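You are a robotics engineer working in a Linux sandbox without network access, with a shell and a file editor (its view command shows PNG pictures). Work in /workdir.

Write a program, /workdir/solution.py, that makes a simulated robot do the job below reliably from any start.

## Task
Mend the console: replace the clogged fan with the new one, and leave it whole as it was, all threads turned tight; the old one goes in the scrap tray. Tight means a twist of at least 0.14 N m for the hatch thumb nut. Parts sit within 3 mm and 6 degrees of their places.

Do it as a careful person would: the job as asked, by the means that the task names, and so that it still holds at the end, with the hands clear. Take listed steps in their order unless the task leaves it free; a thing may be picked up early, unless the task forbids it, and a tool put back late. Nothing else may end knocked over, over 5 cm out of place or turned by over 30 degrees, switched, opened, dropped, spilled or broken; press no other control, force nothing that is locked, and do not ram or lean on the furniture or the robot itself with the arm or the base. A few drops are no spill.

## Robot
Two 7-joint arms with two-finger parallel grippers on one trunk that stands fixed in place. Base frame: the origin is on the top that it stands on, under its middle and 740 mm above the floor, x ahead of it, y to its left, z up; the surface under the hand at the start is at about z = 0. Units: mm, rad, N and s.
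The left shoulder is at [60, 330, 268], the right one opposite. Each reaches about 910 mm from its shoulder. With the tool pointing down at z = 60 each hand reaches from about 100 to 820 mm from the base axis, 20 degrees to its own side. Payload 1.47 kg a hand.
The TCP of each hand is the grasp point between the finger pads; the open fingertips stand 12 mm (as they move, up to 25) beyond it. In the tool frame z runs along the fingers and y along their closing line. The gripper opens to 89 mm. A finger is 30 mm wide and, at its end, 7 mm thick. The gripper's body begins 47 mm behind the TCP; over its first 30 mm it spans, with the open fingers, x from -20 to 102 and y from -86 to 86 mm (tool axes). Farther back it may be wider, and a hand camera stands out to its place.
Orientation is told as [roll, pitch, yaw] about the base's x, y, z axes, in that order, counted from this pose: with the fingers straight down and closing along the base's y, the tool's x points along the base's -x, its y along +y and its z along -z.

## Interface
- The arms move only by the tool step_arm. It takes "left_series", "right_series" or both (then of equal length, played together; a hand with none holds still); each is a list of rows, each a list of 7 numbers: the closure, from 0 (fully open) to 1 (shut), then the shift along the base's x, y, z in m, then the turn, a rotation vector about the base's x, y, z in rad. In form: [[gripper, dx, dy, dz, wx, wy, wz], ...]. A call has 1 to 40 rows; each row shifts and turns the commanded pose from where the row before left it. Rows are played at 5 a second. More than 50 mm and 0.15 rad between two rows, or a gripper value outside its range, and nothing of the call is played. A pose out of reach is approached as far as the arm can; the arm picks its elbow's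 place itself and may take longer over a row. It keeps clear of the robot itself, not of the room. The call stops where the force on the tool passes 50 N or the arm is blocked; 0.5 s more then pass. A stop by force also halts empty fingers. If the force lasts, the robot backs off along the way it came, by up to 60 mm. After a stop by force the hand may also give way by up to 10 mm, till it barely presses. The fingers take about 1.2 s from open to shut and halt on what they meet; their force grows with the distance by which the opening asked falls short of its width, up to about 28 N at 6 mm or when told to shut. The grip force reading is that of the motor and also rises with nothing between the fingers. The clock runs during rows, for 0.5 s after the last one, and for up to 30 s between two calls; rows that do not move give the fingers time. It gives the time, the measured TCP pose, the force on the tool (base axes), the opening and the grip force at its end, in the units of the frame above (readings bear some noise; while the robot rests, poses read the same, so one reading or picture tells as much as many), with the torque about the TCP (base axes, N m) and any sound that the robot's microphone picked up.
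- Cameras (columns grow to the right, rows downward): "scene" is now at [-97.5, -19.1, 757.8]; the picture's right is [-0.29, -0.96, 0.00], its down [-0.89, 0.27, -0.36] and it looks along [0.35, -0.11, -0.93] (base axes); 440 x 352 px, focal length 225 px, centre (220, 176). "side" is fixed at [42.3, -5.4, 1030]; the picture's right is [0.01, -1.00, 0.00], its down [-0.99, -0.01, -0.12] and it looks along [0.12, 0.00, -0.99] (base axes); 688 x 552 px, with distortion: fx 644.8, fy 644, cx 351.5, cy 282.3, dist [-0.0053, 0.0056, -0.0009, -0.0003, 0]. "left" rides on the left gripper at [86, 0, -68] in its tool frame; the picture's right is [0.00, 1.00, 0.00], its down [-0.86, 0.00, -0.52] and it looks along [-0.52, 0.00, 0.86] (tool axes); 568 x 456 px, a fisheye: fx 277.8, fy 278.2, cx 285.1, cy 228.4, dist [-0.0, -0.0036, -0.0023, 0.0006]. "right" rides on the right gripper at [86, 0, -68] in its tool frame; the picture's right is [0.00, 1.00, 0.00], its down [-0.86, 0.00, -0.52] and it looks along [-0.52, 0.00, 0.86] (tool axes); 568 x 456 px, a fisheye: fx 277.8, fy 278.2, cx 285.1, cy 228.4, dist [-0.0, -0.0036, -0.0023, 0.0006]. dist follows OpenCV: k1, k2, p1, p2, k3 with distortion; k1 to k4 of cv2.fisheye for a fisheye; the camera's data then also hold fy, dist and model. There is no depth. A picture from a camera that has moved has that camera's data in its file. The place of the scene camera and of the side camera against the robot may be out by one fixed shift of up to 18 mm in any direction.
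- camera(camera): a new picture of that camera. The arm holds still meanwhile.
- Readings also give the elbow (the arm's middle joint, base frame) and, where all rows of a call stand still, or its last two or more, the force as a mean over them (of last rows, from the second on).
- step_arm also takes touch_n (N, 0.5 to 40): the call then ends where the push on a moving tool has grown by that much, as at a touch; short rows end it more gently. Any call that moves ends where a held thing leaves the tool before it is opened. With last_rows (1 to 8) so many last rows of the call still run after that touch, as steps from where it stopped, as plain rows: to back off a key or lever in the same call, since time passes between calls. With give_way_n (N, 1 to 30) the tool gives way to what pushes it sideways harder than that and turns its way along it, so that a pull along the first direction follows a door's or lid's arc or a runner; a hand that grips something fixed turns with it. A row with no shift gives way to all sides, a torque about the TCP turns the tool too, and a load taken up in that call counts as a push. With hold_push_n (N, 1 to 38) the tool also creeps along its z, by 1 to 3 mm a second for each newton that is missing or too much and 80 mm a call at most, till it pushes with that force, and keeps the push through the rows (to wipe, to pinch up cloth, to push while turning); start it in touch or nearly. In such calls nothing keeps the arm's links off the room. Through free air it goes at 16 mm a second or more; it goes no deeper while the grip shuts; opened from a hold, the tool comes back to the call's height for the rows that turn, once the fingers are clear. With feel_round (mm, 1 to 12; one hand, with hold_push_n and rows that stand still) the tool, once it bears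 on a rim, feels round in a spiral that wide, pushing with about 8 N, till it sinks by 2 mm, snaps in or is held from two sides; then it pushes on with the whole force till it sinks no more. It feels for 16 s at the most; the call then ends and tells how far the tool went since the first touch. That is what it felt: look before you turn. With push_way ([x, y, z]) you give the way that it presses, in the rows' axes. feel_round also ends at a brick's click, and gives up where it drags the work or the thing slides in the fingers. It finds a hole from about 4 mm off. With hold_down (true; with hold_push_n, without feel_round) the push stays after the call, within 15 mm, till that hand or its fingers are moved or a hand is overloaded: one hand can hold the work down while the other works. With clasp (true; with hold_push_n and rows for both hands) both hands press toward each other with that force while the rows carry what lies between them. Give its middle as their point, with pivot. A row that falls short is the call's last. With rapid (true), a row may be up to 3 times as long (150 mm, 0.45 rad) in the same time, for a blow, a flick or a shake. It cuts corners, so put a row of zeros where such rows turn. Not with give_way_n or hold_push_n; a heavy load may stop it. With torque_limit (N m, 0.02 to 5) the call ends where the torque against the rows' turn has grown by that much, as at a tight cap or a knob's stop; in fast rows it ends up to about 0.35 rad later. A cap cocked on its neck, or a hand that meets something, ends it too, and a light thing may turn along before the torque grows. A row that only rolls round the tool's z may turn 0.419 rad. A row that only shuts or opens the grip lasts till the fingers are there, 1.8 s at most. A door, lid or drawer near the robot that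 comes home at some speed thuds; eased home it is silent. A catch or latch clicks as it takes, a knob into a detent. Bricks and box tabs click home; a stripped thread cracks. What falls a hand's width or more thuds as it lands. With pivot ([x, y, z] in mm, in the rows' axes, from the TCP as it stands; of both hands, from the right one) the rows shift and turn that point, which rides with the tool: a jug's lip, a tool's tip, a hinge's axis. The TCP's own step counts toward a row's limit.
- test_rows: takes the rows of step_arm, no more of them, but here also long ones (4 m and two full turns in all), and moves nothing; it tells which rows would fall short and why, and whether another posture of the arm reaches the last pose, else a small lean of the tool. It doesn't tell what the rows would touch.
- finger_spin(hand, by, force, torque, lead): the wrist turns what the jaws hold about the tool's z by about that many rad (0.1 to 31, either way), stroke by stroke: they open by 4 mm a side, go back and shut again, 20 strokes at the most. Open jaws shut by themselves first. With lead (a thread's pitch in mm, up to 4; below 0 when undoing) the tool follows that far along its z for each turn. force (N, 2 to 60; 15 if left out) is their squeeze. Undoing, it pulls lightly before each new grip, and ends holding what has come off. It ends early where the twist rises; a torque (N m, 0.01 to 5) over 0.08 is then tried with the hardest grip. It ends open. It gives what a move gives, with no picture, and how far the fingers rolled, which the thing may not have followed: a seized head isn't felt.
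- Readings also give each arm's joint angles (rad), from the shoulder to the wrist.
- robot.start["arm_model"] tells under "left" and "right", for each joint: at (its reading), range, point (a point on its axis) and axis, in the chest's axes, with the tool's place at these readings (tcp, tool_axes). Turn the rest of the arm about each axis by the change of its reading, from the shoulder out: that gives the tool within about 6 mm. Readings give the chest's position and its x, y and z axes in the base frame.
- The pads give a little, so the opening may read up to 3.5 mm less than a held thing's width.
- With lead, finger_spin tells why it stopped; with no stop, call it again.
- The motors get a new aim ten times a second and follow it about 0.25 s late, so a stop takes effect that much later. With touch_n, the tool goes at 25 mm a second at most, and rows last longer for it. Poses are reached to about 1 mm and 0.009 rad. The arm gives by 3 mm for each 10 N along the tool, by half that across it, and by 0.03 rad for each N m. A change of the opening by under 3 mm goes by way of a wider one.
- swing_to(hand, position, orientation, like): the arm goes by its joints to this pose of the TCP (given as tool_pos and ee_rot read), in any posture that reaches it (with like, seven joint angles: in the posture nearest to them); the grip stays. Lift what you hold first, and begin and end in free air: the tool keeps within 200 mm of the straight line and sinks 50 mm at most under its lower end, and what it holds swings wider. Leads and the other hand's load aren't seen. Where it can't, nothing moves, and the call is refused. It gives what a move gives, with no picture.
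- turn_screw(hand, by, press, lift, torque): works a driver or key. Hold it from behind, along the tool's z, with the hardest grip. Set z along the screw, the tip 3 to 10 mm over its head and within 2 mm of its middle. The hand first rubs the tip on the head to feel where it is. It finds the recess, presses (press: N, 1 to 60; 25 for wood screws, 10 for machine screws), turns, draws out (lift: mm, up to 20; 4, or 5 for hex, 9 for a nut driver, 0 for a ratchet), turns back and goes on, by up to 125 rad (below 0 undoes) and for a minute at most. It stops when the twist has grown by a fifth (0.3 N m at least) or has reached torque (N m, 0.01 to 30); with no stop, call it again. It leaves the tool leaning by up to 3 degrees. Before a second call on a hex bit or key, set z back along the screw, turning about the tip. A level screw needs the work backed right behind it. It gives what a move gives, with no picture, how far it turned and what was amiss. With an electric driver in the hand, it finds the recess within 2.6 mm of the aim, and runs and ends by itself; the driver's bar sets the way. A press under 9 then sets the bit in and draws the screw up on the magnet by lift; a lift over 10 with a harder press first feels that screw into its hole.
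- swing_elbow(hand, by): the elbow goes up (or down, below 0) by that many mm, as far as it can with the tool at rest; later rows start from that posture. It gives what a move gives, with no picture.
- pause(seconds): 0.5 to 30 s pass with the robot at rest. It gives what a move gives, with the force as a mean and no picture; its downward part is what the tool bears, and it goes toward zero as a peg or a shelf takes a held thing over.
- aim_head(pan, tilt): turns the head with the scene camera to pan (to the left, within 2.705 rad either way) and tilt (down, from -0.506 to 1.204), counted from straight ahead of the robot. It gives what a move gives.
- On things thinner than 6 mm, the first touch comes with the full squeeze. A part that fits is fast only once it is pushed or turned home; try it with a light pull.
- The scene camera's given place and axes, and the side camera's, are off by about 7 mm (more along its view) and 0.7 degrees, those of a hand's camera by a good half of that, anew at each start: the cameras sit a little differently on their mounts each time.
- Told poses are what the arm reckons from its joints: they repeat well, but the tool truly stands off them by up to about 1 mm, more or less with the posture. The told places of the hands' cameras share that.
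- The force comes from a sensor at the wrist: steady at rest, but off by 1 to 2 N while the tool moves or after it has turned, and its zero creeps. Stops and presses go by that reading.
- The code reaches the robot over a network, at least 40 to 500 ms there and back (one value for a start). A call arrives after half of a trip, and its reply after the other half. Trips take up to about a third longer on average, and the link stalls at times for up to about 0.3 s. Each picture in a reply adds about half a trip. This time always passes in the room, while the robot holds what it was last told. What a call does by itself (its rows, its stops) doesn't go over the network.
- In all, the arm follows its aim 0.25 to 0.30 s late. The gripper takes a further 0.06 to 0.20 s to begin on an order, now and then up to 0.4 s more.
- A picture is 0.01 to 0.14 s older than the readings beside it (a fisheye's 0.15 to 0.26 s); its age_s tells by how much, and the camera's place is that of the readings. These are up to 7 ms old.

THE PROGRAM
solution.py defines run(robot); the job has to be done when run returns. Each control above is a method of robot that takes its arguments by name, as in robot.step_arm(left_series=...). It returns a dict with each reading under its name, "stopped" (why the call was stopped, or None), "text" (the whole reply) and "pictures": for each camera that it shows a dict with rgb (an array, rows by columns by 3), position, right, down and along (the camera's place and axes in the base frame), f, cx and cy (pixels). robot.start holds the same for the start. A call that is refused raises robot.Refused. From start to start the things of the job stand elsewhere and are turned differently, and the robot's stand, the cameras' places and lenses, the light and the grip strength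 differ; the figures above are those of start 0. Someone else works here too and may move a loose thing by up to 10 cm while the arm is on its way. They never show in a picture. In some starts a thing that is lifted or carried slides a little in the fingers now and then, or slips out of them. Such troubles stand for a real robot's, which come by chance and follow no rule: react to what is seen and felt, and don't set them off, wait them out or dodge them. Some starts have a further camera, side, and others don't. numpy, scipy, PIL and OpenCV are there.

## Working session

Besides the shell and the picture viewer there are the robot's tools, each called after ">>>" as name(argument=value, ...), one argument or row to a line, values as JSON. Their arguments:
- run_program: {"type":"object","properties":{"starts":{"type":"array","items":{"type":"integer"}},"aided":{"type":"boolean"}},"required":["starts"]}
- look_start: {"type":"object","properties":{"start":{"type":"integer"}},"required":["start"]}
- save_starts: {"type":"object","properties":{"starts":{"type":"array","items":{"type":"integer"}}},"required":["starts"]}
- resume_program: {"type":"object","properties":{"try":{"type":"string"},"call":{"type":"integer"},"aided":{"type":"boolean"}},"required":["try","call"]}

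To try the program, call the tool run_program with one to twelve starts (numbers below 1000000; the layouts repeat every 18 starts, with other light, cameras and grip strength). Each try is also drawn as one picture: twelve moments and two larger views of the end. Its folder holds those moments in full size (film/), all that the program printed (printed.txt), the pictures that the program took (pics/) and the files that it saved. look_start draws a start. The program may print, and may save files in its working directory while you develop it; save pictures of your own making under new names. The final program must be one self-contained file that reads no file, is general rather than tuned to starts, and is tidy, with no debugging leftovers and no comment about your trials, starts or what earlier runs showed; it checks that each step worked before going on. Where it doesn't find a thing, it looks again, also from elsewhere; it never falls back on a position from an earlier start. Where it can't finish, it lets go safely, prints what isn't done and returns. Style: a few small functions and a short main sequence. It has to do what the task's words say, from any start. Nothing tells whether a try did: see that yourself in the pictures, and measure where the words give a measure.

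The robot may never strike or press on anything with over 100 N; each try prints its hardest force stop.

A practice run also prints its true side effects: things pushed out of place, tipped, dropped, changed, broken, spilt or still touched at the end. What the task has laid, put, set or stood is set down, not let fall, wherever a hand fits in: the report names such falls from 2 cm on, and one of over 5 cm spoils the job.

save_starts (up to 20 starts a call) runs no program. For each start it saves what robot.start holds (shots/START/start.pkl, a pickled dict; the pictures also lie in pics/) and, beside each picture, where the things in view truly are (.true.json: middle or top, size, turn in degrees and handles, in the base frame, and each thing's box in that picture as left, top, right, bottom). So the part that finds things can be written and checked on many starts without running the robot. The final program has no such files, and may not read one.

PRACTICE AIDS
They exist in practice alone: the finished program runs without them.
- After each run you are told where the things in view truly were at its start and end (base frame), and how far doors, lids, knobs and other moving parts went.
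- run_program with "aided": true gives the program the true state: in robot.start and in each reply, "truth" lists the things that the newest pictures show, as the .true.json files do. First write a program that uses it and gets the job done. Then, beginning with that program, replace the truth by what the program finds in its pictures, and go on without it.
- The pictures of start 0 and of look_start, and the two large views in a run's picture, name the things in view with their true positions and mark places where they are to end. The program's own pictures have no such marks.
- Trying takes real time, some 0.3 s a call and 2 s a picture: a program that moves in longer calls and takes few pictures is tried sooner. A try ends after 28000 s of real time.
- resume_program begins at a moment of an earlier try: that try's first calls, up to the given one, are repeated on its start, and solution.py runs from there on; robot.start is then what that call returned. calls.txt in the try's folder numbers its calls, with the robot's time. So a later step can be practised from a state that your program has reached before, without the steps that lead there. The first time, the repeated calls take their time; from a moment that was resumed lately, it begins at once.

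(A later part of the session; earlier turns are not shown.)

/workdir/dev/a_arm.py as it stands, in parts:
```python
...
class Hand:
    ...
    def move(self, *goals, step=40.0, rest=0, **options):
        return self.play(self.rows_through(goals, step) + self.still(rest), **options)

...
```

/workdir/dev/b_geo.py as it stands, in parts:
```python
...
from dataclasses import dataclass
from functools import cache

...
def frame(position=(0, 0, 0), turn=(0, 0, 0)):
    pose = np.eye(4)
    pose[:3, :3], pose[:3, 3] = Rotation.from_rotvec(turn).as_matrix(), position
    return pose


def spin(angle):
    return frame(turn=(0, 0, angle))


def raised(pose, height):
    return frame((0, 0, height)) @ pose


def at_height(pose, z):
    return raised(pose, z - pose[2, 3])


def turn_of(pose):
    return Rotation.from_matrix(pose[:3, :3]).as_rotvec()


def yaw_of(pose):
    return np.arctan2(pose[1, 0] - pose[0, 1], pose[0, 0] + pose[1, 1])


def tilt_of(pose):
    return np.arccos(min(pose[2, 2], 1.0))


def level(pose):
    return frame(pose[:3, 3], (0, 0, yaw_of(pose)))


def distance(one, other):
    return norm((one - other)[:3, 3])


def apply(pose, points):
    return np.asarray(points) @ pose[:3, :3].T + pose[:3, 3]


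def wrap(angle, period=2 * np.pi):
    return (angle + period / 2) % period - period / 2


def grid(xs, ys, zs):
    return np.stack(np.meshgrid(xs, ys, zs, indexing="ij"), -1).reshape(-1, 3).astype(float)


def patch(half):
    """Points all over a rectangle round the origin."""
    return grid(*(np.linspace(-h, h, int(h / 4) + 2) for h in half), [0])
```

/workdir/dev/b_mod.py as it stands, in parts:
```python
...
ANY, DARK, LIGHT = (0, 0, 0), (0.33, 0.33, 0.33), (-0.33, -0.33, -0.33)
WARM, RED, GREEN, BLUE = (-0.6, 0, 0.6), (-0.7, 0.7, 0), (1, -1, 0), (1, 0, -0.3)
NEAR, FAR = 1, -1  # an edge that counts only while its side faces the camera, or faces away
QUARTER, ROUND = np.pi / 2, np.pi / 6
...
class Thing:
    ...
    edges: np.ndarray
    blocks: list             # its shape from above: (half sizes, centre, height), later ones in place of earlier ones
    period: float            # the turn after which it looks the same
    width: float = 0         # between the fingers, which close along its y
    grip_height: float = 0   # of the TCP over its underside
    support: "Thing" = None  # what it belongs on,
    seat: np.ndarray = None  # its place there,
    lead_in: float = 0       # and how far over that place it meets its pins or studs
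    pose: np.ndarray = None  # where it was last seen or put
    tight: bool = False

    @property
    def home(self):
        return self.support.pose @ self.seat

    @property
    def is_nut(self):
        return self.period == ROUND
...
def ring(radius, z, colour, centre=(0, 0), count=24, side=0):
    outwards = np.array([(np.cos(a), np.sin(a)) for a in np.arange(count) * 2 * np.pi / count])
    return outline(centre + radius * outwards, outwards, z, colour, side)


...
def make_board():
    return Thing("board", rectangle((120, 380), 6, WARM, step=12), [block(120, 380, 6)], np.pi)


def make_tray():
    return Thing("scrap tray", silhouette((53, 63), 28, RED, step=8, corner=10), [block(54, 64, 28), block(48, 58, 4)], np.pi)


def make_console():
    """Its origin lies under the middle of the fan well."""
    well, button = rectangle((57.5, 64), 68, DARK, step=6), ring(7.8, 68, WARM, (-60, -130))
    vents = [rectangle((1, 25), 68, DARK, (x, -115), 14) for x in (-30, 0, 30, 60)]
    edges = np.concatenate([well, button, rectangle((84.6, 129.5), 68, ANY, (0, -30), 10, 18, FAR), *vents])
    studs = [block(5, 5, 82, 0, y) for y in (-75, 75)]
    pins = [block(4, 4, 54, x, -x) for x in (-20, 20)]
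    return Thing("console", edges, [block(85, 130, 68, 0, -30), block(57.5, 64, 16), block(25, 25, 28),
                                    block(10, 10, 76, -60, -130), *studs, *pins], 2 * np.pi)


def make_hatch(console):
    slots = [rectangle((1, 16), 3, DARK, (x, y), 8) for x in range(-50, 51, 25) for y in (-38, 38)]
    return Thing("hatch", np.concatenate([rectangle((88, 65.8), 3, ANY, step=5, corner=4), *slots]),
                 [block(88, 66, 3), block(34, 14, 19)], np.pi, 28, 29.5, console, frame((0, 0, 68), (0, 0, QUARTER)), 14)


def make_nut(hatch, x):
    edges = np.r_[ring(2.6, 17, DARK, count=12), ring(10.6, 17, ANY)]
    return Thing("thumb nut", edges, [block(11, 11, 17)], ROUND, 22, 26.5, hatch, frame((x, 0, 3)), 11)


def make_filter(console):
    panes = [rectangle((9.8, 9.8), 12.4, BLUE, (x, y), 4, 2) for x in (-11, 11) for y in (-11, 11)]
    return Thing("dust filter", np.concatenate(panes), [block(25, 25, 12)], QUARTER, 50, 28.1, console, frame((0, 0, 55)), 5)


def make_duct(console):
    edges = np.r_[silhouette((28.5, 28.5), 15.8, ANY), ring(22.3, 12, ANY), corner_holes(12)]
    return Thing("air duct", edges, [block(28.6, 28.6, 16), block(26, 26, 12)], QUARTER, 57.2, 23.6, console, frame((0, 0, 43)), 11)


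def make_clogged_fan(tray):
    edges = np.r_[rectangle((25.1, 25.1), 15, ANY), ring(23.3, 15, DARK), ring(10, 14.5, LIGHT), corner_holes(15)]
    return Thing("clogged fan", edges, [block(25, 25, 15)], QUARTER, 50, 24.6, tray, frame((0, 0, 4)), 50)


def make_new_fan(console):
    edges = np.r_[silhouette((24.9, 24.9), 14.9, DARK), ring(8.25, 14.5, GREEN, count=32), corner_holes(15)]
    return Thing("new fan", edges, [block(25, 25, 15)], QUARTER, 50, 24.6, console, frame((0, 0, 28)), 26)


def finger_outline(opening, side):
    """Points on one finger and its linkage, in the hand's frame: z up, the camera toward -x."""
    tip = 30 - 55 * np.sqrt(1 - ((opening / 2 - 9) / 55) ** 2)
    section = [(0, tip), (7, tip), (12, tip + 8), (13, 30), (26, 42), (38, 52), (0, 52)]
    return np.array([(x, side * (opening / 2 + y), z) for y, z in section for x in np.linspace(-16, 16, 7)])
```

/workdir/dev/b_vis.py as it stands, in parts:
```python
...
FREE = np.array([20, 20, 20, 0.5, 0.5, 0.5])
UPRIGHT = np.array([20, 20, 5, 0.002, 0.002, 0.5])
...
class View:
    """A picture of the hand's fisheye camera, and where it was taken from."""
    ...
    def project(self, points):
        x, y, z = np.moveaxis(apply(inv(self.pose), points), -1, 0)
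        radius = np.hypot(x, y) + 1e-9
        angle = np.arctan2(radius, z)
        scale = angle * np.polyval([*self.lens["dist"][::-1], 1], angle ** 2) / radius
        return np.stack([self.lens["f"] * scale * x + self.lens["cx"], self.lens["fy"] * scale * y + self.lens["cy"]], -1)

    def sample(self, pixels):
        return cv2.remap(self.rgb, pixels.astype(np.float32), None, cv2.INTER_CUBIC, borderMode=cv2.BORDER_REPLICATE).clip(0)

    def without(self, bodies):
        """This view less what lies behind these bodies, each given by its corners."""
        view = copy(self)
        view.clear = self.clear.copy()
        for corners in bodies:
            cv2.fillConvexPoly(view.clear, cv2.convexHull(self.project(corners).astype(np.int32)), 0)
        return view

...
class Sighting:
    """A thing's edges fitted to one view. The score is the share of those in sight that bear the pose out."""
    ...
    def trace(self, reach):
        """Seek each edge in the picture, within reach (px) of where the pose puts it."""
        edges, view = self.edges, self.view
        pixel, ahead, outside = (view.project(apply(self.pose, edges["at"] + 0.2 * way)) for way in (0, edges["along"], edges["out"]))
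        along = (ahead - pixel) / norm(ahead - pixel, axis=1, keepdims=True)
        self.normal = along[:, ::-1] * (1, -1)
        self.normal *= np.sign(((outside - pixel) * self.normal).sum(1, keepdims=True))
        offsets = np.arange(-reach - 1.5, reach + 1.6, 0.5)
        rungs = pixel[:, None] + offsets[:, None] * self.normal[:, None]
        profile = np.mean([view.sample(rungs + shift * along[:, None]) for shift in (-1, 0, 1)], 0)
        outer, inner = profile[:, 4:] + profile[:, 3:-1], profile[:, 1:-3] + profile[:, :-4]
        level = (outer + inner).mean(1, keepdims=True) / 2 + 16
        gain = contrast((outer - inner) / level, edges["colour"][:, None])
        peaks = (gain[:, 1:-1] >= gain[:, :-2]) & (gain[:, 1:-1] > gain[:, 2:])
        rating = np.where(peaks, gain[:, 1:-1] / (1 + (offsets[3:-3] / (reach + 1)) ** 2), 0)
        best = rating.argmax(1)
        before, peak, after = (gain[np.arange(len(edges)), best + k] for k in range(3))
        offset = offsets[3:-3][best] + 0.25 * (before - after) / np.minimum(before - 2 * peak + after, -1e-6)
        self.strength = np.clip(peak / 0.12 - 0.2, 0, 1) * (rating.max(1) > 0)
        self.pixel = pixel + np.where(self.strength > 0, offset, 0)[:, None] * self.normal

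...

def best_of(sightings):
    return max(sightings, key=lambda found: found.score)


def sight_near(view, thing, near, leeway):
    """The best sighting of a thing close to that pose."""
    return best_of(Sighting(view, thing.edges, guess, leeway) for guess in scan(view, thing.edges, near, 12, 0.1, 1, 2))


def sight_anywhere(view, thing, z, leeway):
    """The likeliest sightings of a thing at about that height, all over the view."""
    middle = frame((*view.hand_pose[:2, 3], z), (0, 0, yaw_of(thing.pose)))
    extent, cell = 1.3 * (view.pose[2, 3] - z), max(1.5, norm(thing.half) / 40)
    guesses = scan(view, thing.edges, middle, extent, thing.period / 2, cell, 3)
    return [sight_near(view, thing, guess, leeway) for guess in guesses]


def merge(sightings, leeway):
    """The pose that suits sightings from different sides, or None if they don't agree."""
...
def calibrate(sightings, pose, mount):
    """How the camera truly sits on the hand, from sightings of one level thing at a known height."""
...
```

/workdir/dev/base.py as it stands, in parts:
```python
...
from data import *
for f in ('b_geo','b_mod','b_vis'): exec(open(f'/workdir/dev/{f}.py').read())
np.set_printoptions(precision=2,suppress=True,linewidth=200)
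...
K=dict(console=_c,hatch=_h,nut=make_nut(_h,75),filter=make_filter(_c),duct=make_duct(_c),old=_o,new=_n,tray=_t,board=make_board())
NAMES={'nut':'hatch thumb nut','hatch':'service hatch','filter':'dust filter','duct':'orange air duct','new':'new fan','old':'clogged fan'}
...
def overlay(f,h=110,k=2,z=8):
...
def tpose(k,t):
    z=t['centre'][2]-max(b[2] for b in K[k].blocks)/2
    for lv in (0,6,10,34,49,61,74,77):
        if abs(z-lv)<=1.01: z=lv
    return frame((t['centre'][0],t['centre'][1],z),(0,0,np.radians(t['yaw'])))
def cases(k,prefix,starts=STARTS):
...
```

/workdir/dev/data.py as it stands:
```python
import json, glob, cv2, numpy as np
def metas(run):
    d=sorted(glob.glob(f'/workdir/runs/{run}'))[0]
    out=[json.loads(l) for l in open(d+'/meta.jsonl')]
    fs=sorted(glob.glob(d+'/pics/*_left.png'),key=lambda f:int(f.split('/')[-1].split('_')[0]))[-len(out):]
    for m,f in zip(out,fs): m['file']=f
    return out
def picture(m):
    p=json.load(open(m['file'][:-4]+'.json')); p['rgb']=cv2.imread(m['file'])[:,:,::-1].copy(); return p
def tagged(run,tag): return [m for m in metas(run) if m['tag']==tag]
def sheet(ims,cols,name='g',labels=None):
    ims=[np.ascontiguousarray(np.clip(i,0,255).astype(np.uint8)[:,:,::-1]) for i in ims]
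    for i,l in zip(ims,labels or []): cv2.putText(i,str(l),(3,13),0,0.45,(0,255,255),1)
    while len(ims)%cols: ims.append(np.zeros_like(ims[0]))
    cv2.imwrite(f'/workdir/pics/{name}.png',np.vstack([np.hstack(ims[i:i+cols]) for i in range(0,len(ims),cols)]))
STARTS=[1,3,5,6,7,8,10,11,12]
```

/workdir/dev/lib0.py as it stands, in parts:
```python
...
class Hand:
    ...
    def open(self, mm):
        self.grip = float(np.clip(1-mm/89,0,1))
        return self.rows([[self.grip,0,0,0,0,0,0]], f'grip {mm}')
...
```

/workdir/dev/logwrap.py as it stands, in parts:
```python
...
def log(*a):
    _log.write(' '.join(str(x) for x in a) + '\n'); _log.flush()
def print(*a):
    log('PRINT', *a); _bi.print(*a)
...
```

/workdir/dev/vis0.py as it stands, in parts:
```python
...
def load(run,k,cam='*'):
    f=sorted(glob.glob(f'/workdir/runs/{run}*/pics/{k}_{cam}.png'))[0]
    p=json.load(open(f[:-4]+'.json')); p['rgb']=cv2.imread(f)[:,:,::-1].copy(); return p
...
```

```bash
cd /workdir/dev; sed -i 's/rectangle((57.5, 64), 68, DARK, step=6), ring(7.8, 68, WARM/rectangle((57.6, 63.8), 68, DARK, step=6), ring(6.9, 67.5, WARM/; s/rectangle((84.6, 129.5), 68/rectangle((84.8, 129.7), 68/' b_mod.py
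cat > b_arm.py <<'E'
# ---------------------------------------------------------------- moving

TRAVEL_Z = 135.0     # what hangs from a TCP this high passes over the console
FULL_OPENING = 89.0
SPARE_OPENING = 12.0
NEAREST = 235.0      # an upright hand comes no closer to the foot of its arm
BODY = np.r_[grid(np.linspace(-20, 20, 3), np.linspace(-86, 86, 12), [47]), grid(np.linspace(-104, -30, 6), (-45, 0, 45), [45])]


class Trouble(Exception):
    """A step did not work out."""


class Hand:
    """One arm. The hand's frame has its z up along the wrist and the camera on the -x side."""

    def __init__(self, robot, side):
        self.robot, self.side, self.reply, self.closure = robot, side, robot.start, 0.0
        arm, camera = robot.start["arm_model"][side], robot.start["pictures"][side]
        self.foot, self.sense = np.array(arm["point"][0][:2]), -arm["axis"][0][2]
        axes = Rotation.from_matrix(np.transpose([camera["right"], camera["down"], camera["along"]]))
        self.mount = inv(self.pose) @ frame(camera["position"], axes.as_rotvec())

    def read(self, name):
        return np.array(self.reply[f"{self.side}_{name}"])

    @property
    def pose(self):
        return frame(self.read("tool_pos"), Rotation.from_euler("xyz", self.read("ee_rot")).as_rotvec())

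    def radius(self, pose):
        return norm(pose[:2, 3] - self.foot)

    def bearing(self, pose):
        x, y = pose[:2, 3] - self.foot
        return np.arctan2(y, x)

    def roll(self, pose):
        """How far the wrist is rolled from the middle of its range at that pose."""
        return wrap(yaw_of(pose) - np.pi - self.bearing(pose))

    def rows_through(self, goals, step, turn_step=0.145):
        """Rows from here through the goals. Each leg ends in a short row, which lands it more exactly."""
        rows, last, roll = [], self.pose, self.sense * self.read("joint angles")[6]
        for goal in goals:
            swing = wrap(self.bearing(goal) - self.bearing(last))
            expected = self.roll(goal) - roll + swing
            yaw = expected + wrap(yaw_of(goal) - yaw_of(last) - expected)
            lean, shift = turn_of(inv(spin(yaw) @ last) @ goal), (goal - last)[:3, 3]
            angle = abs(yaw) + norm(lean)
            count = int(max(norm(shift) / step, angle / turn_step)) + 1
            tail = 1 / max(norm(shift) / 3, angle / 0.03, 1)
            times = np.r_[np.linspace(0, 1 - tail, count + 1), 1] if tail < 0.5 and step > 3 else np.linspace(0, 1, count + 1)
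            turns = [spin(yaw * t) @ last @ frame(turn=lean * t) for t in times]
            rows += [[self.closure, *(shift * dt / 1000), *turn_of(b @ inv(a))] for dt, a, b in zip(np.diff(times), turns, turns[1:])]
            last, roll = goal, roll + yaw - swing
        return np.array(rows).tolist()

    def way_to(self, goal):
        """Up to travel height, across and down."""
        up = [at_height(self.pose, TRAVEL_Z)] if self.pose[2, 3] < TRAVEL_Z - 5 else []
        return up + ([at_height(goal, TRAVEL_Z)] if goal[2, 3] < TRAVEL_Z - 5 else []) + [goal]

    def reaches(self, goal):
        reply = self.robot.test_rows(**{f"{self.side}_series": self.rows_through(self.way_to(goal), 80, 0.3)})
        return "every row is in reach" in reply["text"]

    def play(self, rows, **options):
        """Tells whether the rows ran to their end."""
        for first in range(0, len(rows), 40):
            self.reply = self.robot.step_arm(**{f"{self.side}_series": rows[first:first + 40]}, **options)
            if self.reply["stopped"]:
                return False
        return True

    def still(self, count):
        return [[self.closure, 0, 0, 0, 0, 0, 0]] * count

    def command(self, name, **arguments):
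        self.reply = getattr(self.robot, name)(hand=self.side, **arguments)
        return self.reply["text"]

    def travel(self, goal):
        if not self.play(self.rows_through(self.way_to(goal), 40) + self.still(2)):
            raise Trouble(f"the arm was stopped: {self.reply['stopped']}")
        x, y = self.read("elbow")[:2] - self.foot
        if abs(y * np.cos(self.bearing(goal)) - x * np.sin(self.bearing(goal))) > 50:
            self.command("swing_elbow", by=200)

    def feel(self, *goals, force=4, step=2.5):
        """Move gently through the goals. Tells whether it got there without a touch."""
        return self.play(self.rows_through(goals, step), touch_n=force)

    def aim_opening(self, width):
        """The fingers go there with the next move."""
        self.closure = float(np.clip(1 - width / FULL_OPENING, 0, 1))

    def set_opening(self, width):
        self.aim_opening(width)
        self.play(self.still(1))

    def look(self):
        view = View(self.robot.camera(camera=self.side)["pictures"][self.side], self.pose, self.mount)
        return view.without(apply(self.pose, finger_outline(self.read("width"), side)) for side in (-1, 1))


E
cat > b_job.py <<'E'
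# ---------------------------------------------------------------- knowing where things are

SEEN = 0.55  # the score from which a sighting counts
LOOKOUTS = [frame((x, y, z), (0, 0, np.pi)) for x, z in ((315, 300), (380, 230)) for y in (100, -120, 320, -300)]


class Bench:
    """The things of the job, and the hand that looks for them."""

    def __init__(self, hand):
        self.hand, self.held, self.hold = hand, None, None
        self.board, self.tray, self.console = make_board(), make_tray(), make_console()
        self.hatch, self.filter, self.duct = make_hatch(self.console), make_filter(self.console), make_duct(self.console)
        self.nuts = [make_nut(self.hatch, x) for x in (75, -75)]
        self.clogged_fan, self.new_fan = make_clogged_fan(self.tray), make_new_fan(self.console)
        self.parts = [self.clogged_fan, self.new_fan, self.duct, self.filter, self.hatch, *self.nuts]

    def others(self, thing):
        return [other for other in (self.board, self.tray, self.console, *self.parts) if other is not thing and other.pose is not None]

    def terrain(self, points, without):
        """How high things reach under these points. The leaflet leans back behind the board."""
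        leaflet = 1.9 * (apply(inv(self.board.pose), points)[:, 0] - 130) if self.board.pose is not None else 0
        return np.max([np.maximum(leaflet, np.zeros(len(points))), *(thing.heights(points) for thing in self.others(without))], 0)

    def has_room(self, hand_pose, part):
        """Whether the gripper is clear of all else when it takes or leaves a part at that pose."""
        fingers = [finger_outline(part.width + spare, side) for spare in (0, SPARE_OPENING + 4) for side in (-1, 1)]
        points = apply(hand_pose, np.concatenate([BODY, *fingers]))
        return (points[:, 2] > self.terrain(points, part)).all()

    def leeway(self, thing):
        return RESTING if thing not in self.parts else UPRIGHT if thing.is_nut else FREE

    def sight(self, view, thing):
        """Seek a thing in a view: where it was, and then everywhere. Gives the sighting, or None."""
        if self.held:
            self.held.pose = view.hand_pose @ self.hold
        top = thing.pose[2, 3] + thing.edges["at"][:, 2].max()
        view = view.without(other.corners for other in self.others(thing) if other.pose[2, 3] > top - 1)

        def is_likely(found):
            twins = [part for part in self.others(thing) if part in self.parts and part.width == thing.width]
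            buried = self.terrain(found.pose[None, :3, 3], thing)[0] > found.pose[2, 3] + 25 and thing in self.parts
            return found.score > SEEN and not buried and all(distance(found.pose, twin.pose) > 15 for twin in twins)

        likely = list(filter(is_likely, [sight_near(view, thing, thing.pose, self.leeway(thing))]))
        if not likely:
            heights = (5, 30, 55, 76) if thing in self.parts else (thing.pose[2, 3],)
            likely = [found for z in heights for found in sight_anywhere(view, thing, z, self.leeway(thing)) if is_likely(found)]
        if not likely:
            return None
        thing.pose = best_of(likely).pose
        return best_of(likely)

    def viewpoint(self, pose, angle, height=85):
        """An upright hand over that pose, rolled by angle, and drawn back as far as the arm needs."""
        hand = self.hand
        back = max(0, NEAREST + 10 - hand.radius(pose)) / max(np.cos(angle), 0.7)
        above = frame((*pose[:2, 3], max(TRAVEL_Z, pose[2, 3] + height)), (0, 0, hand.bearing(pose) + np.pi + angle))
        viewpoint = above @ frame((-back, 0, 0))
        while not self.has_room(viewpoint, self.duct):
            viewpoint = raised(viewpoint, 20)
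        return viewpoint

    def search(self, thing):
        """Look for a thing from higher up, first near where it was and then all over the table."""
        nearby = [self.viewpoint(at_height(thing.pose, 0), angle, 220) for angle in (-0.8, 0.8)] if thing.pose[:2, 3].any() else []
        for lookout in nearby + LOOKOUTS:
            self.hand.travel(lookout)
            if self.sight(self.hand.look(), thing):
                return
        raise Trouble(f"the {thing.name} is nowhere to be seen")

    def locate(self, part):
        """Find a part exactly: in two close views, from different sides, that agree."""
        last = None
        for angle in (0.6, -0.6, 0.6, -0.6, -1.5, -0.4, 1.5, 0.4):
            self.hand.travel(self.viewpoint(part.pose, angle))
            view = self.hand.look()
            found = self.sight(view, part)
            if not found:
                self.search(part)
            elif last and (pose := merge([last, found], self.leeway(part))) is not None:
                part.pose = self.settled(part, pose)
                return view
            last = found
        raise Trouble(f"the {part.name} could not be made out clearly")

    def settled(self, part, pose):
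        """The pose, set exactly level if it lies flat on something."""
        for z in (part.home[2, 3], self.terrain(pose[None, :3, 3], part)[0]):
            if abs(pose[2, 3] - z) < 1.8 and tilt_of(pose) < 0.06:
                return at_height(level(pose), z)
        return pose

    def survey(self):
        """Find the closed console, calibrate the camera on its hatch, and find all the rest."""
        hand, hatch, console = self.hand, self.hatch, self.console
        hatch.pose = frame((0, 0, 74))
        self.search(hatch)
        sightings = []
        for angle, height in ((0, 220), (-2, 95), (0, 95), (2, 95)):
            hand.travel(self.viewpoint(hatch.pose, angle, height))
            sightings.append(self.sight(hand.look(), hatch))
        if not all(sightings):
            raise Trouble("the hatch went out of sight")
        hand.mount, misfit = calibrate(sightings, at_height(level(hatch.pose), 74), hand.mount)
        if misfit > 0.4:
            raise Trouble("the views of the hatch don't agree")

        view = sightings[0].view
        hatch.pose = sight_near(view, hatch, at_height(level(hatch.pose), 74), RESTING).pose
        console.pose = max((hatch.pose @ turn @ inv(hatch.seat) for turn in hatch.turns()),
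                           key=lambda pose: Sighting(view, console.edges, pose, RESTING).score)
        for part in (self.duct, self.filter, hatch, *self.nuts):
            part.pose = part.home
        self.clogged_fan.pose = self.new_fan.home
        for thing, z in ((self.board, 0), (self.tray, 6), (self.new_fan, 6)):
            thing.pose = frame((0, 0, z))
            if not self.sight(view, thing):
                self.search(thing)


# ---------------------------------------------------------------- handling parts

LEANS = (0, -0.2, 0.2, -0.35, 0.35, -0.5, 0.5, -0.65, 0.65)
START_ROLL = 1.5   # leaves the wrist room for its strokes on a nut
TIGHT_TORQUE = 0.3


def plan_grasp(bench, part):
    """The plainest grasp that has room and is in reach, and whether it is square to the part."""
    hand, choices = bench.hand, []
    for turn, lean, extra in product(part.turns(), LEANS, (0, 4)):
        pivot = frame((0, 0, 8 + extra + 15 * abs(np.sin(lean))), (0, lean, 0))
        grasp = part.pose @ turn @ pivot @ frame((0, 0, part.grip_height - 8))
        awkwardness = 4 * abs(lean) + extra / 4 + tilt_of(grasp) + 0.2 * abs(hand.roll(grasp) + START_ROLL * part.is_nut)
        choices.append((awkwardness, grasp))
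    for _, grasp in sorted(choices, key=lambda choice: choice[0]):
        if abs(hand.roll(grasp)) < 2.7 and bench.has_room(grasp, part) and hand.reaches(grasp):
            return grasp
    raise Trouble(f"the {part.name} lies where the fingers can't take it")


def take(bench, part):
    """Grip a part that has just been located, undo it if it is on its stud, and lift it."""
    hand = bench.hand
    hand.aim_opening(part.width + SPARE_OPENING)
    grasp = plan_grasp(bench, part)
    hold = inv(grasp) @ part.pose
    hand.travel(raised(grasp, 60))
    found = Sighting(hand.look(), part.edges, part.pose, RESTING)
    if found.score < SEEN - 0.1 or distance(found.pose, part.pose) > 2.5:
        raise Trouble(f"the {part.name} is no longer where it was")
    grasp = found.pose @ inv(hold)
    hand.play(hand.rows_through([raised(grasp, 30)], 20))
    if not hand.feel(grasp, force=5, step=4) and hand.pose[2, 3] > grasp[2, 3] + 1.5:
        raise Trouble(f"the fingers met something on their way down to the {part.name}")
    hand.set_opening(0)
    if abs(hand.read("width") - part.width) > 3.5:
        raise Trouble(f"the fingers did not close on the {part.name}")
    if part.is_nut and norm((part.pose - part.home)[:2, 3]) < 4:
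        unscrew(hand, part)
    bench.held, bench.hold = part, hold
    if not hand.feel(raised(hand.pose, 28), force=8, step=4):
        raise Trouble(f"the {part.name} did not come up")


def unscrew(hand, nut):
    nut.tight = False
    if not any("come off" in hand.command("finger_spin", by=-31, lead=-1) for _ in range(6)):
        raise Trouble("the thumb nut does not come off")
    hand.aim_opening(0)


def screw_tight(hand, nut, seated_z):
    """Turn until the twist has been reached twice running, with the nut right down."""
    reached = 0
    for _ in range(8):
        text = hand.command("finger_spin", by=31, lead=1, torque=TIGHT_TORQUE, force=28)
        reached = reached + 1 if "rose to the torque" in text else 0
        if reached == 2 or hand.pose[2, 3] < seated_z - 2.5:
            break
    nut.tight = reached == 2


def release(bench):
    """Open the fingers and draw them up."""
    hand = bench.hand
    hand.set_opening(bench.held.width + SPARE_OPENING if bench.held else max(hand.read("width"), 34))
    bench.held = None
    hand.travel(at_height(hand.pose, max(TRAVEL_Z, hand.pose[2, 3])))


def parking_place(bench, part):
    """The nearest free place on the board, or for a nut on the console's top, where the hand can leave the part."""
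    hand, board = bench.hand, bench.board
    top = bench.console.home_top if False else (bench.console.pose[2, 3] + 68 if part.is_nut else board.pose[2, 3] + 6)
    spots = [frame((x, y, top)) for x, y, _ in apply(board.pose, grid(np.arange(-100, 101, 10), np.arange(-360, 361, 10), [0]))]
    spots = sorted((spot for spot in spots if hand.radius(spot) > NEAREST), key=lambda spot: distance(spot, hand.pose))
    for margin, spot, quarters in product((25, 12), spots, (0, 1, -1, 2)):
        place = spot @ spin(yaw_of(hand.pose @ bench.hold) + quarters * QUARTER)
        under, around = (bench.terrain(apply(place, patch(half)), part) for half in (np.minimum(part.half, 25) + 8, part.half + margin))
        hand_pose = place @ inv(bench.hold)
        if under.min() > top - 1 and around.max() < top + 1 and abs(hand.roll(hand_pose)) < 2.4:
            if bench.has_room(hand_pose, part) and hand.reaches(hand_pose):
                return place
    raise Trouble(f"there is no free place for the {part.name}")


def park(bench, part):
    hand, place = bench.hand, parking_place(bench, part)
    goal = place @ inv(bench.hold)
    hand.travel(raised(goal, 20))
    if hand.feel(raised(goal, -8)) or not is_holding(bench) or hand.pose[2, 3] > goal[2, 3] + 12:
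        raise Trouble(f"the {part.name} did not come down on its place")
    part.pose = place
    release(bench)


def is_holding(bench):
    return bench.held is not None and abs(bench.hand.read("width") - bench.held.width) < 8


def measure_hold(bench, view):
    """Measure how the held part sits in the fingers. It has to sit as it was taken, and square."""
    part = bench.held
    planned, leeway = view.hand_pose @ bench.hold, np.abs(bench.hold[:3, :3]).T @ GRIPPED.reshape(2, 3).T
    found = best_of(Sighting(view, part.edges, raised(planned, -slid), leeway.T.ravel()) for slid in (0, 3, 6))
    if found.score < 0.35 or distance(found.pose, planned) > 1.5:
        raise Trouble(f"the {part.name} has slid in the fingers")
    bench.hold = inv(view.hand_pose) @ found.pose


def line_up(bench, part):
    """Bring the held part over its place. Gives the hand's pose at which the part is home."""
    hand = bench.hand
    if tilt_of(bench.hold) > 0.02:
        raise Trouble(f"the {part.name} needs a square grip")
    first, *rest = part.turns()
    wanted_roll = START_ROLL * part.is_nut
    turn = min([first, *rest], key=lambda turn: abs(hand.roll(part.home @ turn @ inv(bench.hold)) - wanted_roll) - 2 * (turn is first and not part.is_nut))
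    for _ in range(4):
        goal = part.home @ turn @ inv(bench.hold)
        hand.travel(raised(goal, part.lead_in + 8))
        view = hand.look()
        measure_hold(bench, view)
        if not bench.sight(view, part.support):
            bench.search(part.support)
        elif distance(part.home @ turn @ inv(bench.hold), goal) < 3:
            return part.home @ turn @ inv(bench.hold)
    raise Trouble(f"the {part.support.name} does not stay put")


def install(bench, part):
    """Lower the held part onto its place, press it home, and screw it tight if it is a nut."""
    hand, goal = bench.hand, line_up(bench, part)
    stop = raised(goal, 6.5 * part.is_nut)
    hand.feel(raised(goal, part.lead_in + 3), raised(stop, -2))
    feeling = {"feel_round": 3} if hand.pose[2, 3] > stop[2, 3] + 1.5 else {}
    hand.play(hand.still(5), hold_push_n=8, **feeling)
    if not is_holding(bench) or hand.pose[2, 3] > stop[2, 3] + 1.5:
        raise Trouble(f"the {part.name} did not go down onto its place")
    if part.is_nut:
        screw_tight(hand, part, goal[2, 3])
    part.pose = part.home
    release(bench)


def is_home(bench, part):
    offset = inv(part.home) @ part.pose
    if part.support is bench.tray:
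        return (np.abs(offset[:3, 3]) < (35, 45, 20)).all()
    square = tilt_of(offset) < 0.05 and (part.tight if part.is_nut else abs(wrap(yaw_of(offset), part.period)) < 0.07)
    return square and norm(offset[:2, 3]) < 2.2 and abs(offset[2, 3]) < 1.8


def let_go(bench):
    """End with an empty hand, clear of everything. What is still held is set down first."""
    hand, part = bench.hand, bench.held
    if part:
        part.pose = hand.pose @ bench.hold
    if is_holding(bench) and hand.feel(at_height(hand.pose, max(TRAVEL_Z, hand.pose[2, 3] + 4)), force=8, step=4):
        try:
            return park(bench, part)
        except Trouble:
            if is_holding(bench):
                hand.feel(at_height(hand.pose, 0))
            part.pose = hand.pose @ bench.hold
    release(bench)


def persist(bench, step, *things):
    """Do a step, and after a mishap begin it anew."""
    for _ in range(7):
        try:
            return step(bench, *things)
        except (Trouble, bench.hand.robot.Refused) as trouble:
            print(f"Trying again: {trouble}.")
            let_go(bench)
    raise Trouble("it went wrong too often")


def set_aside(bench, part):
    bench.locate(part)
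    take(bench, part)
    park(bench, part)


def put_in_place(bench, part):
    bench.locate(part)
    if is_home(bench, part):
        return
    take(bench, part)
    install(bench, part)
    bench.sight(bench.locate(part), part.support)
    if not is_home(bench, part):
        raise Trouble(f"the {part.name} does not sit right")


def run(robot):
    Hand(robot, "right").travel(frame((270, -540, 300), (0, 0, -2.0)))
    bench = Bench(Hand(robot, "left"))
    covers = [*bench.nuts, bench.hatch, bench.filter, bench.duct]
    steps = [("find the console, the tray and the new fan", Bench.survey)]
    steps += [(f"take off the {part.name}", set_aside, part) for part in covers]
    steps += [(f"put the {part.name} in its place", put_in_place, part) for part in (bench.clogged_fan, bench.new_fan, *covers[::-1])]
    try:
        while steps:
            persist(bench, *steps[0][1:])
            steps.pop(0)
        bench.hand.travel(LOOKOUTS[0])
        print("The console is mended.")
    except (Trouble, robot.Refused) as trouble:
        print(f"Stopped, as {trouble}. Not done: " + "; ".join(step[0] for step in steps) + ".")
E
sed -i 's/top = bench.console.home_top if False else (bench.console.pose\[2, 3\] + 68 if part.is_nut else board.pose\[2, 3\] + 6)/top = bench.console.pose[2, 3] + 68 if part.is_nut else board.pose[2, 3] + 6/' b_job.py
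sed -i 's/^from functools import cache/from functools import cache\nfrom itertools import product/' b_geo.py
sed -i "s/('b_geo','b_mod','b_vis')/('b_geo','b_mod','b_vis','b_arm','b_job')/" base.py
cat > t17.py <<'E'
from base import *
# wide search for each part in pictures of other moments: true and false scores
import itertools
res=collections.defaultdict(list)
for s in (1,7,10,12):
    ms=metas(f'017_start{s}')
    for m in ms:
        if not m['tag'].startswith(('put','survey','seated fan','seated duct')): continue
        if np.random.default_rng(m['n']).random()<.5: continue
        v=view(s,m)
        for k in ('nut','filter','duct','old','new','hatch'):
            th=K[k]; th.pose=frame(); tr=[np.array(t['centre']) for t in m['truth'] if t['name']==NAMES[k]]
            lee=UPRIGHT if k=='nut' else FREE
            F=[f for z in (5,30,55,76) for f in sight_anywhere(v,th,z,lee)]
            ok=lambda f:any(norm((f.pose[:3,3]+(0,0,8)-c)*(1,1,.3))<10 for c in tr)
            t=max([f.score for f in F if ok(f)]+[0]); fb=max([f for f in F if not ok(f)],key=lambda f:f.score)
            near=min([(norm((fb.pose[:3,3]-t_['centre'])[:2]),t_['name']) for t_ in m['truth'] if 'centre' in t_])
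            print(s,m['tag'],k,'shown' if tr else '-','true %.2f false %.2f'%(t,fb.score),len(fb.edges),fb.pose[:3,3].round(),'tilt %.2f'%tilt_of(fb.pose),near[1] if near[0]<20 else '',flush=True)
E
timeout 570 python3 t17.py > /tmp/fp.txt; wc -l /tmp/fp.txt; awk '{for(i=1;i<=NF;i++) if($i=="false" && $(i+1)>0.52) print}' /tmp/fp.txt
```

```text
110 /tmp/fp.txt
1 survey nut shown true 0.99 false 0.99 36 [280. 181.  59.] tilt 0.00 hatch thumb nut
1 survey filter - true 0.00 false 0.74 64 [233.  94.  28.] tilt 0.18 
1 survey duct - true 0.00 false 0.65 92 [324. 102.  61.] tilt 0.31 beige kit board
1 survey old - true 0.00 false 0.63 112 [176. 255.  -6.] tilt 0.14 new fan
1 survey hatch shown true 0.99 false 0.56 198 [271.  96.  50.] tilt 0.04 service hatch
1 put nut filter - true 0.00 false 0.64 13 [444. -55.  55.] tilt 0.01 
1 put nut duct - true 0.00 false 0.54 62 [ 326. -170.   77.] tilt 0.02 
1 put nut hatch shown true 0.00 false 0.70 88 [289.  57.  28.] tilt 0.01 game console
1 put filter filter shown true 1.00 false 0.62 64 [ 327. -195.    6.] tilt 0.02 
1 put filter hatch shown true 0.00 false 0.55 126 [290.   2.   7.] tilt 0.06 
1 seated duct nut shown true 0.00 false 0.67 36 [169. -88.   5.] tilt 0.00 
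1 seated duct filter shown true 0.00 false 0.61 54 [355. 244.  70.] tilt 0.13 
7 survey nut shown true 1.00 false 0.62 36 [ 195. -159.    5.] tilt 0.00 
7 survey filter - true 0.00 false 0.74 64 [234.  -3.  33.] tilt 0.21 
7 survey duct - true 0.00 false 0.75 92 [170. 278. -45.] tilt 0.07 
7 survey old - true 0.00 false 0.66 112 [202. 239.  11.] tilt 0.07 new fan
7 put nut filter - true 0.00 false 0.59 60 [265. -94.  41.] tilt 0.03 
7 put nut hatch shown true 0.00 false 0.68 93 [288. -42.  26.] tilt 0.01 game console
7 put filter filter shown true 1.00 false 0.62 64 [ 326. -292.    6.] tilt 0.04 
7 seated fan nut shown true 0.00 false 0.73 36 [ 161. -196.    7.] tilt 0.00 
7 seated fan filter shown true 0.00 false 0.55 64 [212. 237.   3.] tilt 0.19 new fan
7 seated fan duct shown true 0.00 false 0.69 92 [173. 277. -20.] tilt 0.01 
7 seated fan old shown true 0.00 false 0.55 112 [227. 209.  29.] tilt 0.09 
7 seated duct nut shown true 0.00 false 0.70 36 [ 170. -186.    5.] tilt 0.00 
7 seated duct filter shown true 0.00 false 0.63 64 [ 294. -108.   76.] tilt 0.12 
7 seated duct duct shown true 0.95 false 0.71 92 [173. 278. -23.] tilt 0.02 
7 seated duct old shown true 0.72 false 0.74 112 [196. 245.   3.] tilt 0.01 new fan
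7 seated duct new shown true 0.60 false 0.54 92 [222. 207.  30.] tilt 0.09 
7 seated duct hatch shown true 0.00 false 0.61 187 [224.   2.   4.] tilt 0.03 
10 survey nut shown true 0.91 false 0.80 36 [228. 127.  62.] tilt 0.00 hatch thumb nut
10 survey filter - true 0.00 false 0.77 64 [261.  90.  26.] tilt 0.26 
10 survey duct - true 0.00 false 0.76 92 [240. 277. -49.] tilt 0.01 
10 survey old - true 0.00 false 0.79 112 [260. 243.   0.] tilt 0.01 new fan
10 survey hatch shown true 0.98 false 0.56 198 [222.  80.  32.] tilt 0.10 
10 survey nut shown true 0.98 false 0.98 36 [225. -16.  56.] tilt 0.00 hatch thumb nut
10 survey filter - true 0.00 false 0.73 64 [250.  60.   5.] tilt 0.22 beige kit board
10 survey duct - true 0.00 false 0.67 92 [243. 298. -42.] tilt 0.08 
10 survey old - true 0.00 false 0.57 112 [267. 220.  19.] tilt 0.12 new fan
10 survey new shown true 0.67 false 0.58 92 [279. 186.  44.] tilt 0.07 
10 survey hatch shown true 0.93 false 0.61 198 [228.  75.  47.] tilt 0.01 
10 put nut filter - true 0.00 false 0.63 64 [198. -42.  40.] tilt 0.03 
10 put nut hatch shown true 0.00 false 0.65 92 [239.   8.  29.] tilt 0.01 game console
10 put hatch filter - true 0.00 false 0.71 17 [263. 246.  37.] tilt 0.51 new fan
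10 put filter filter shown true 1.00 false 0.60 64 [ 278. -245.    5.] tilt 0.02 
10 put filter duct shown true 0.00 false 0.60 92 [ 289. -151.   60.] tilt 0.10 
10 put filter hatch shown true 0.00 false 0.65 123 [239. -52.  10.] tilt 0.06 
10 seated duct nut shown true 0.00 false 0.67 36 [ 120. -137.    5.] tilt 0.00 
10 seated duct filter shown true 0.00 false 0.62 64 [239. -57.  76.] tilt 0.12 
10 seated duct duct shown true 0.99 false 0.57 92 [229.  52.  20.] tilt 0.29 new fan
10 seated duct new shown true 0.49 false 0.62 81 [194. -19.   8.] tilt 0.25 
10 seated duct hatch shown true 0.00 false 0.61 179 [195.  18.   6.] tilt 0.03 
12 survey nut shown true 1.00 false 0.92 36 [280.   8.  60.] tilt 0.00 hatch thumb nut
12 survey filter - true 0.00 false 0.78 64 [227.  51.  20.] tilt 0.20 
12 survey duct - true 0.00 false 0.66 92 [321. 110.  40.] tilt 0.36 beige kit board
12 survey old - true 0.00 false 0.87 112 [303. 319.   1.] tilt 0.03 new fan
12 survey new shown true 0.65 false 0.56 92 [316. 308.  35.] tilt 0.37 new fan
12 survey hatch shown true 0.99 false 0.65 198 [287.  56.  76.] tilt 0.02 game console
12 survey nut shown true 0.92 false 0.92 36 [280. 181.  60.] tilt 0.00 hatch thumb nut
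12 survey filter - true 0.00 false 0.79 64 [228. 125.  21.] tilt 0.21 
12 survey duct - true 0.00 false 0.78 92 [291. 362. -43.] tilt 0.01 
12 survey old - true 0.00 false 0.82 112 [304. 320.   3.] tilt 0.01 new fan
12 survey new shown true 0.61 false 0.59 92 [313. 295.  29.] tilt 0.21 
12 survey hatch shown true 0.99 false 0.57 198 [260. 106.   5.] tilt 0.03 
12 survey nut shown true 0.97 false 0.96 36 [279.  36.  57.] tilt 0.00 hatch thumb nut
12 survey filter - true 0.00 false 0.80 64 [313. 191.   8.] tilt 0.49 
```

```bash
cd /workdir/dev; python3 - <<'E'
s=open('b_mod.py').read()
s=s.replace("""    pose: np.ndarray = None  # where it was last seen or put
""","""    tint: tuple = None       # points on its top, and weights under which their log colour is over 1
    pose: np.ndarray = None  # where it was last seen or put
""")
s=s.replace("WARM, RED, GREEN, BLUE = (-0.6, 0, 0.6), (-0.7, 0.7, 0), (1, -1, 0), (1, 0, -0.3)","WARM, RED, BLUE = (-0.6, 0, 0.6), (-0.7, 0.7, 0), (1, 0, -0.3)")
s=s.replace("""console, frame((0, 0, 55)), 5)""","""console, frame((0, 0, 55)), 5,
                 tint=(grid((-11, 11), (-11, 11), [12]), (-4, 0, 4)))""")
s=s.replace("""console, frame((0, 0, 43)), 11)""","""console, frame((0, 0, 43)), 11,
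                 tint=(grid((-23, 23), (-15, 15), [13]), (2, 0, -2)))""")
s=s.replace("ring(8.25, 14.5, GREEN, count=32)","ring(8.25, 14.5, LIGHT, count=32)")
s=s.replace("""console, frame((0, 0, 28)), 26)""","""console, frame((0, 0, 28)), 26,
                 tint=(grid((-3, 3), (-3, 3), [14.5]), (-3, 3, 0)))""")
open('b_mod.py','w').write(s)
s=open('b_vis.py').read()
s=s.replace('''def best_of(''','''def has_tint(view, thing, pose):
    if not thing.tint:
        return True
    points, weights = thing.tint
    return np.log(view.sample(view.project(apply(pose, points))[None])[0] + 16).mean(0) @ weights > 1


def best_of(''')
open('b_vis.py','w').write(s)
E
cat > t18.py <<'E'
from base import *
def tintv(v,th,p): return np.log(v.sample(v.project(apply(p,th.tint[0]))[None])[0]+16).mean(0)@th.tint[1] if th.tint else 0
for k,prefixes in (('nut',('hover nut','put nut','seated nut')),('hatch',('hover hatch','put hatch')),('filter',('hover filter',)),('duct',('hover duct',)),('new',('hover new','seated fan')),('old',('hover old','put old'))):
  for prefix in prefixes:
    th=K[k]; out=[]
    for s,m,t in cases(k,prefix):
        v=view(s,m); T=tpose(k,t)
        f=sight_near(v,th,T@frame((3,-2,0)),UPRIGHT if k=='nut' else FREE)
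        out.append([f.score,tintv(v,th,f.pose),*(f.pose-T)[:3,3],tilt_of(f.pose)])
    o=np.array(out); print(k,prefix,len(o),'score',np.sort(o[:,0])[[0,1,len(o)//2]],'tint',o[:,1].min().round(2),'maxerr',np.abs(o[:,2:]).max(0),'mean dz %.2f'%o[:,4].mean())
for s in (1,2,3,4,5,6,7,8,10,11,12,13):
    m=tagged(f'017_start{s}','survey')[0]; v=view(s,m); th=K['new']; th.pose=frame(); t=[t for t in m['truth'] if t['name']=='new fan'][0]
    f=best_of(f for f in sight_anywhere(v,th,5,FREE) if has_tint(v,th,f.pose)); print(s,'%.2f %.2f'%(f.score,tintv(v,th,f.pose)),f.pose[:3,3]-t['centre'],end='; ')
E
python3 t18.py
```

```text
nut hover nut 38 score [0.48 0.58 0.74] tint 0.0 maxerr [2.53 2.68 4.46 0.  ] mean dz 1.29
nut put nut 18 score [0.55 0.67 0.79] tint 0.0 maxerr [0.83 2.43 3.43 0.  ] mean dz 1.14
nut seated nut 16 score [0.64 0.73 0.94] tint 0.0 maxerr [2.09 2.43 4.27 0.  ] mean dz 0.60
hatch hover hatch 18 score [0.57 0.58 0.99] tint 0.0 maxerr [1.12 1.07 1.36 0.01] mean dz -0.42
hatch put hatch 9 score [0.57 0.59 0.72] tint 0.0 maxerr [0.82 1.03 0.9  0.01] mean dz -0.62
filter hover filter 18 score [1. 1. 1.] tint 1.05 maxerr [1.26 0.99 1.06 0.03] mean dz -0.49
duct hover duct 18 score [0.71 0.75 0.97] tint 2.4 maxerr [1.48 2.4  5.   0.05] mean dz -0.87
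new hover new 4 score [1. 1. 1.] tint 2.04 maxerr [0.78 0.29 0.59 0.01] mean dz -0.16
new seated fan 4 score [0.64 0.69 0.74] tint 2.08 maxerr [0.82 0.64 0.49 0.05] mean dz -0.14
old hover old 9 score [0.89 0.9  0.9 ] tint 0.0 maxerr [0.7  0.42 0.33 0.01] mean dz -0.07
old put old 4 score [0.95 0.95 0.95] tint 0.0 maxerr [0.48 0.61 0.54 0.01] mean dz 0.03
1 0.93 2.08 [ 0.14  0.76 -9.02]; 2 0.95 2.12 [ -2.45  -0.45 -11.69]; 3 0.92 2.00 [ -3.68  -0.34 -12.76]; 4 0.96 2.07 [ -2.82  -0.09 -11.24]; 5 0.91 2.19 [-1.04  0.83 -8.98]; 6 0.66 2.14 [-1.11  0.7  -8.9 ]; 7 0.85 2.24 [ -3.69   0.72 -14.66]; 8 0.66 2.17 [ -2.42   1.02 -13.58]; 10 0.83 2.35 [ -1.83   0.61 -11.65]; 11 0.96 2.22 [ -2.83   0.94 -12.93]; 12 0.63 2.24 [-0.34  0.03 -9.55]; 13 0.73 2.09 [ -1.58   0.31 -11.49]; 
```

```bash
cd /workdir/dev; sed -i 's/(-4, 0, 4)/(-6, 0, 6)/' b_mod.py; sed -i 's|np.clip(peak / 0.12 - 0.2, 0, 1)|np.clip(peak / 0.06 - 0.4, 0, 1)|' b_vis.py; python3 t18.py
cat > t17.py <<'E'
import os; os.environ['OMP_NUM_THREADS']=os.environ['OPENBLAS_NUM_THREADS']='1'
from base import *
cv2.setNumThreads(1)
out=[]
for s in map(int,sys.argv[1:]):
    ms=metas(f'017_start{s}')
    for m in ms:
        if m['tag'] not in ('put hatch','put duct','survey','seated fan','calib','high old fan'): continue
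        if m['tag'] in('survey','calib') and np.random.default_rng(m['n']).random()<.7: continue
        v=view(s,m)
        for k in ('nut','filter','duct','old','new','hatch'):
            th=K[k]; th.pose=frame(); tr=[np.array(t['centre']) for t in m['truth'] if t['name']==NAMES[k]]
            for z in (5,30,55,76):
                for f in sight_anywhere(v,th,z,UPRIGHT if k=='nut' else FREE):
                    if f.score>.4: out.append((s,m,k,f.pose,any(norm((f.pose[:3,3]+(0,0,8)-c)*(1,1,.3))<(10 if k!='nut' else 16) for c in tr)))
pickle.dump(out,open(f'/tmp/cand{sys.argv[1]}.pkl','wb'))
E
(timeout 540 python3 t17.py 1 7 & timeout 540 python3 t17.py 10 12; wait); ls -la /tmp/cand*
```

```text
nut hover nut 38 score [0.6  0.6  0.81] tint 0.0 maxerr [2.55 2.74 4.54 0.  ] mean dz 1.22
nut put nut 18 score [0.69 0.76 0.85] tint 0.0 maxerr [0.8  2.58 3.39 0.  ] mean dz 1.13
nut seated nut 16 score [0.69 0.74 0.94] tint 0.0 maxerr [2.03 2.36 4.08 0.  ] mean dz 0.60
hatch hover hatch 18 score [0.66 0.68 0.99] tint 0.0 maxerr [1.12 1.07 1.39 0.01] mean dz -0.43
hatch put hatch 9 score [0.69 0.72 0.82] tint 0.0 maxerr [0.82 1.03 0.93 0.01] mean dz -0.65
filter hover filter 18 score [1. 1. 1.] tint 1.57 maxerr [1.26 0.99 1.06 0.03] mean dz -0.49
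duct hover duct 18 score [0.75 0.77 0.97] tint 2.4 maxerr [1.49 2.4  5.01 0.05] mean dz -0.89
new hover new 4 score [1. 1. 1.] tint 2.04 maxerr [0.78 0.29 0.59 0.01] mean dz -0.16
new seated fan 4 score [0.67 0.72 0.76] tint 2.08 maxerr [0.85 0.65 0.52 0.05] mean dz -0.14
old hover old 9 score [0.89 0.89 0.91] tint 0.0 maxerr [0.7  0.42 0.34 0.01] mean dz -0.07
old put old 4 score [0.95 0.96 0.96] tint 0.0 maxerr [0.49 0.62 0.53 0.01] mean dz 0.03
1 0.93 2.08 [ 0.26  0.71 -8.82]; 2 0.95 2.12 [ -2.45  -0.45 -11.69]; 3 0.93 2.00 [ -3.7   -0.34 -12.77]; 4 0.96 2.07 [ -2.82  -0.09 -11.24]; 5 0.91 2.19 [-1.04  0.83 -8.98]; 6 0.66 2.14 [-1.11  0.7  -8.9 ]; 7 0.83 2.24 [ -3.63   0.68 -14.55]; 8 0.66 2.17 [ -2.4    1.02 -13.55]; 10 0.83 2.35 [ -1.83   0.61 -11.65]; 11 0.96 2.22 [ -2.83   0.94 -12.93]; 12 0.63 2.24 [-0.34  0.03 -9.55]; 13 0.73 2.09 [ -1.58   0.31 -11.49]; -rw-r--r-- 1 agent agent 144194 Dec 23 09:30 /tmp/cand1.pkl
-rw-r--r-- 1 agent agent 158867 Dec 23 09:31 /tmp/cand10.pkl
```

```bash
cd /workdir/dev; cat > t19.py <<'E'
from base import *
C=pickle.load(open('/tmp/cand1.pkl','rb'))+pickle.load(open('/tmp/cand10.pkl','rb'))
V={}; R=collections.defaultdict(list)
for s,m,k,p,true in C:
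    v=V.get((s,m['n'])) or V.setdefault((s,m['n']),view(s,m)); th=K[k]
    if not has_tint(v,th,p) or p[2,3]<-12: continue
    if k=='old' and any(t['name']=='new fan' and norm(p[:2,3]-t['centre'][:2])<15 for t in m['truth']): continue
    f=Sighting(v,th.edges,p,UPRIGHT if k=='nut' else FREE)
    if f.score: R[k].append((f,true,s,m['tag']))
ims=[];L=[]
for k,r in R.items():
    best={}
    for f,t,s,tag in r:
        if t: key=(s,id(f.view),tuple((f.pose[:2,3]/40).round())); best[key]=max(best.get(key,0),f.score)
    F=sorted([x for x in r if not x[1]],key=lambda x:-x[0].score)
    print(k,'true',np.sort(list(best.values())).round(2)[:14],'false',np.array([x[0].score for x in F[:12]]))
    if k in('nut','hatch','old'):
        for f,t,s,tag in F[:12 if k=='nut' else 6]: ims.append(overlay(f,*((50,2) if k!='hatch' else (200,.5)))); L.append(f'{k} {f.score:.2f} z{f.pose[2,3]:.0f}')
sheet(ims,6,labels=L)
E
python3 t19.py
```

```text
nut true [0.67 0.74 0.76 0.79 0.81 0.82 0.82 0.83 0.85 0.86 0.86 0.88 0.88 0.89] false [1.   1.   1.   1.   0.97 0.94 0.86 0.78 0.78 0.77 0.77 0.77]
old true [0.95] false [0.87 0.65 0.6  0.6  0.6  0.58 0.58 0.58 0.58 0.57 0.56 0.56]
new true [0.56 0.63 0.69 0.72 0.81 0.83 0.86 0.9  0.92 0.92 0.95 0.96 0.96 0.96] false [0.99 0.99 0.99 0.97 0.96 0.96 0.96 0.91 0.9  0.9  0.74 0.71]
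hatch true [0.74 0.78 0.82 0.86 0.92 0.96 0.96 0.96 0.97 0.97 0.98 0.98 0.98 0.98] false [0.78 0.68 0.66 0.65 0.64 0.63 0.63 0.61 0.61 0.61 0.6  0.6 ]
filter true [1. 1. 1. 1.] false [0.65 0.64 0.63 0.62 0.62 0.61 0.61 0.61 0.6  0.6  0.59 0.58]
duct true [0.68 0.76 0.78 1.  ] false [0.56 0.49 0.49 0.47 0.47 0.47 0.47 0.46 0.46 0.45 0.45 0.44]
```

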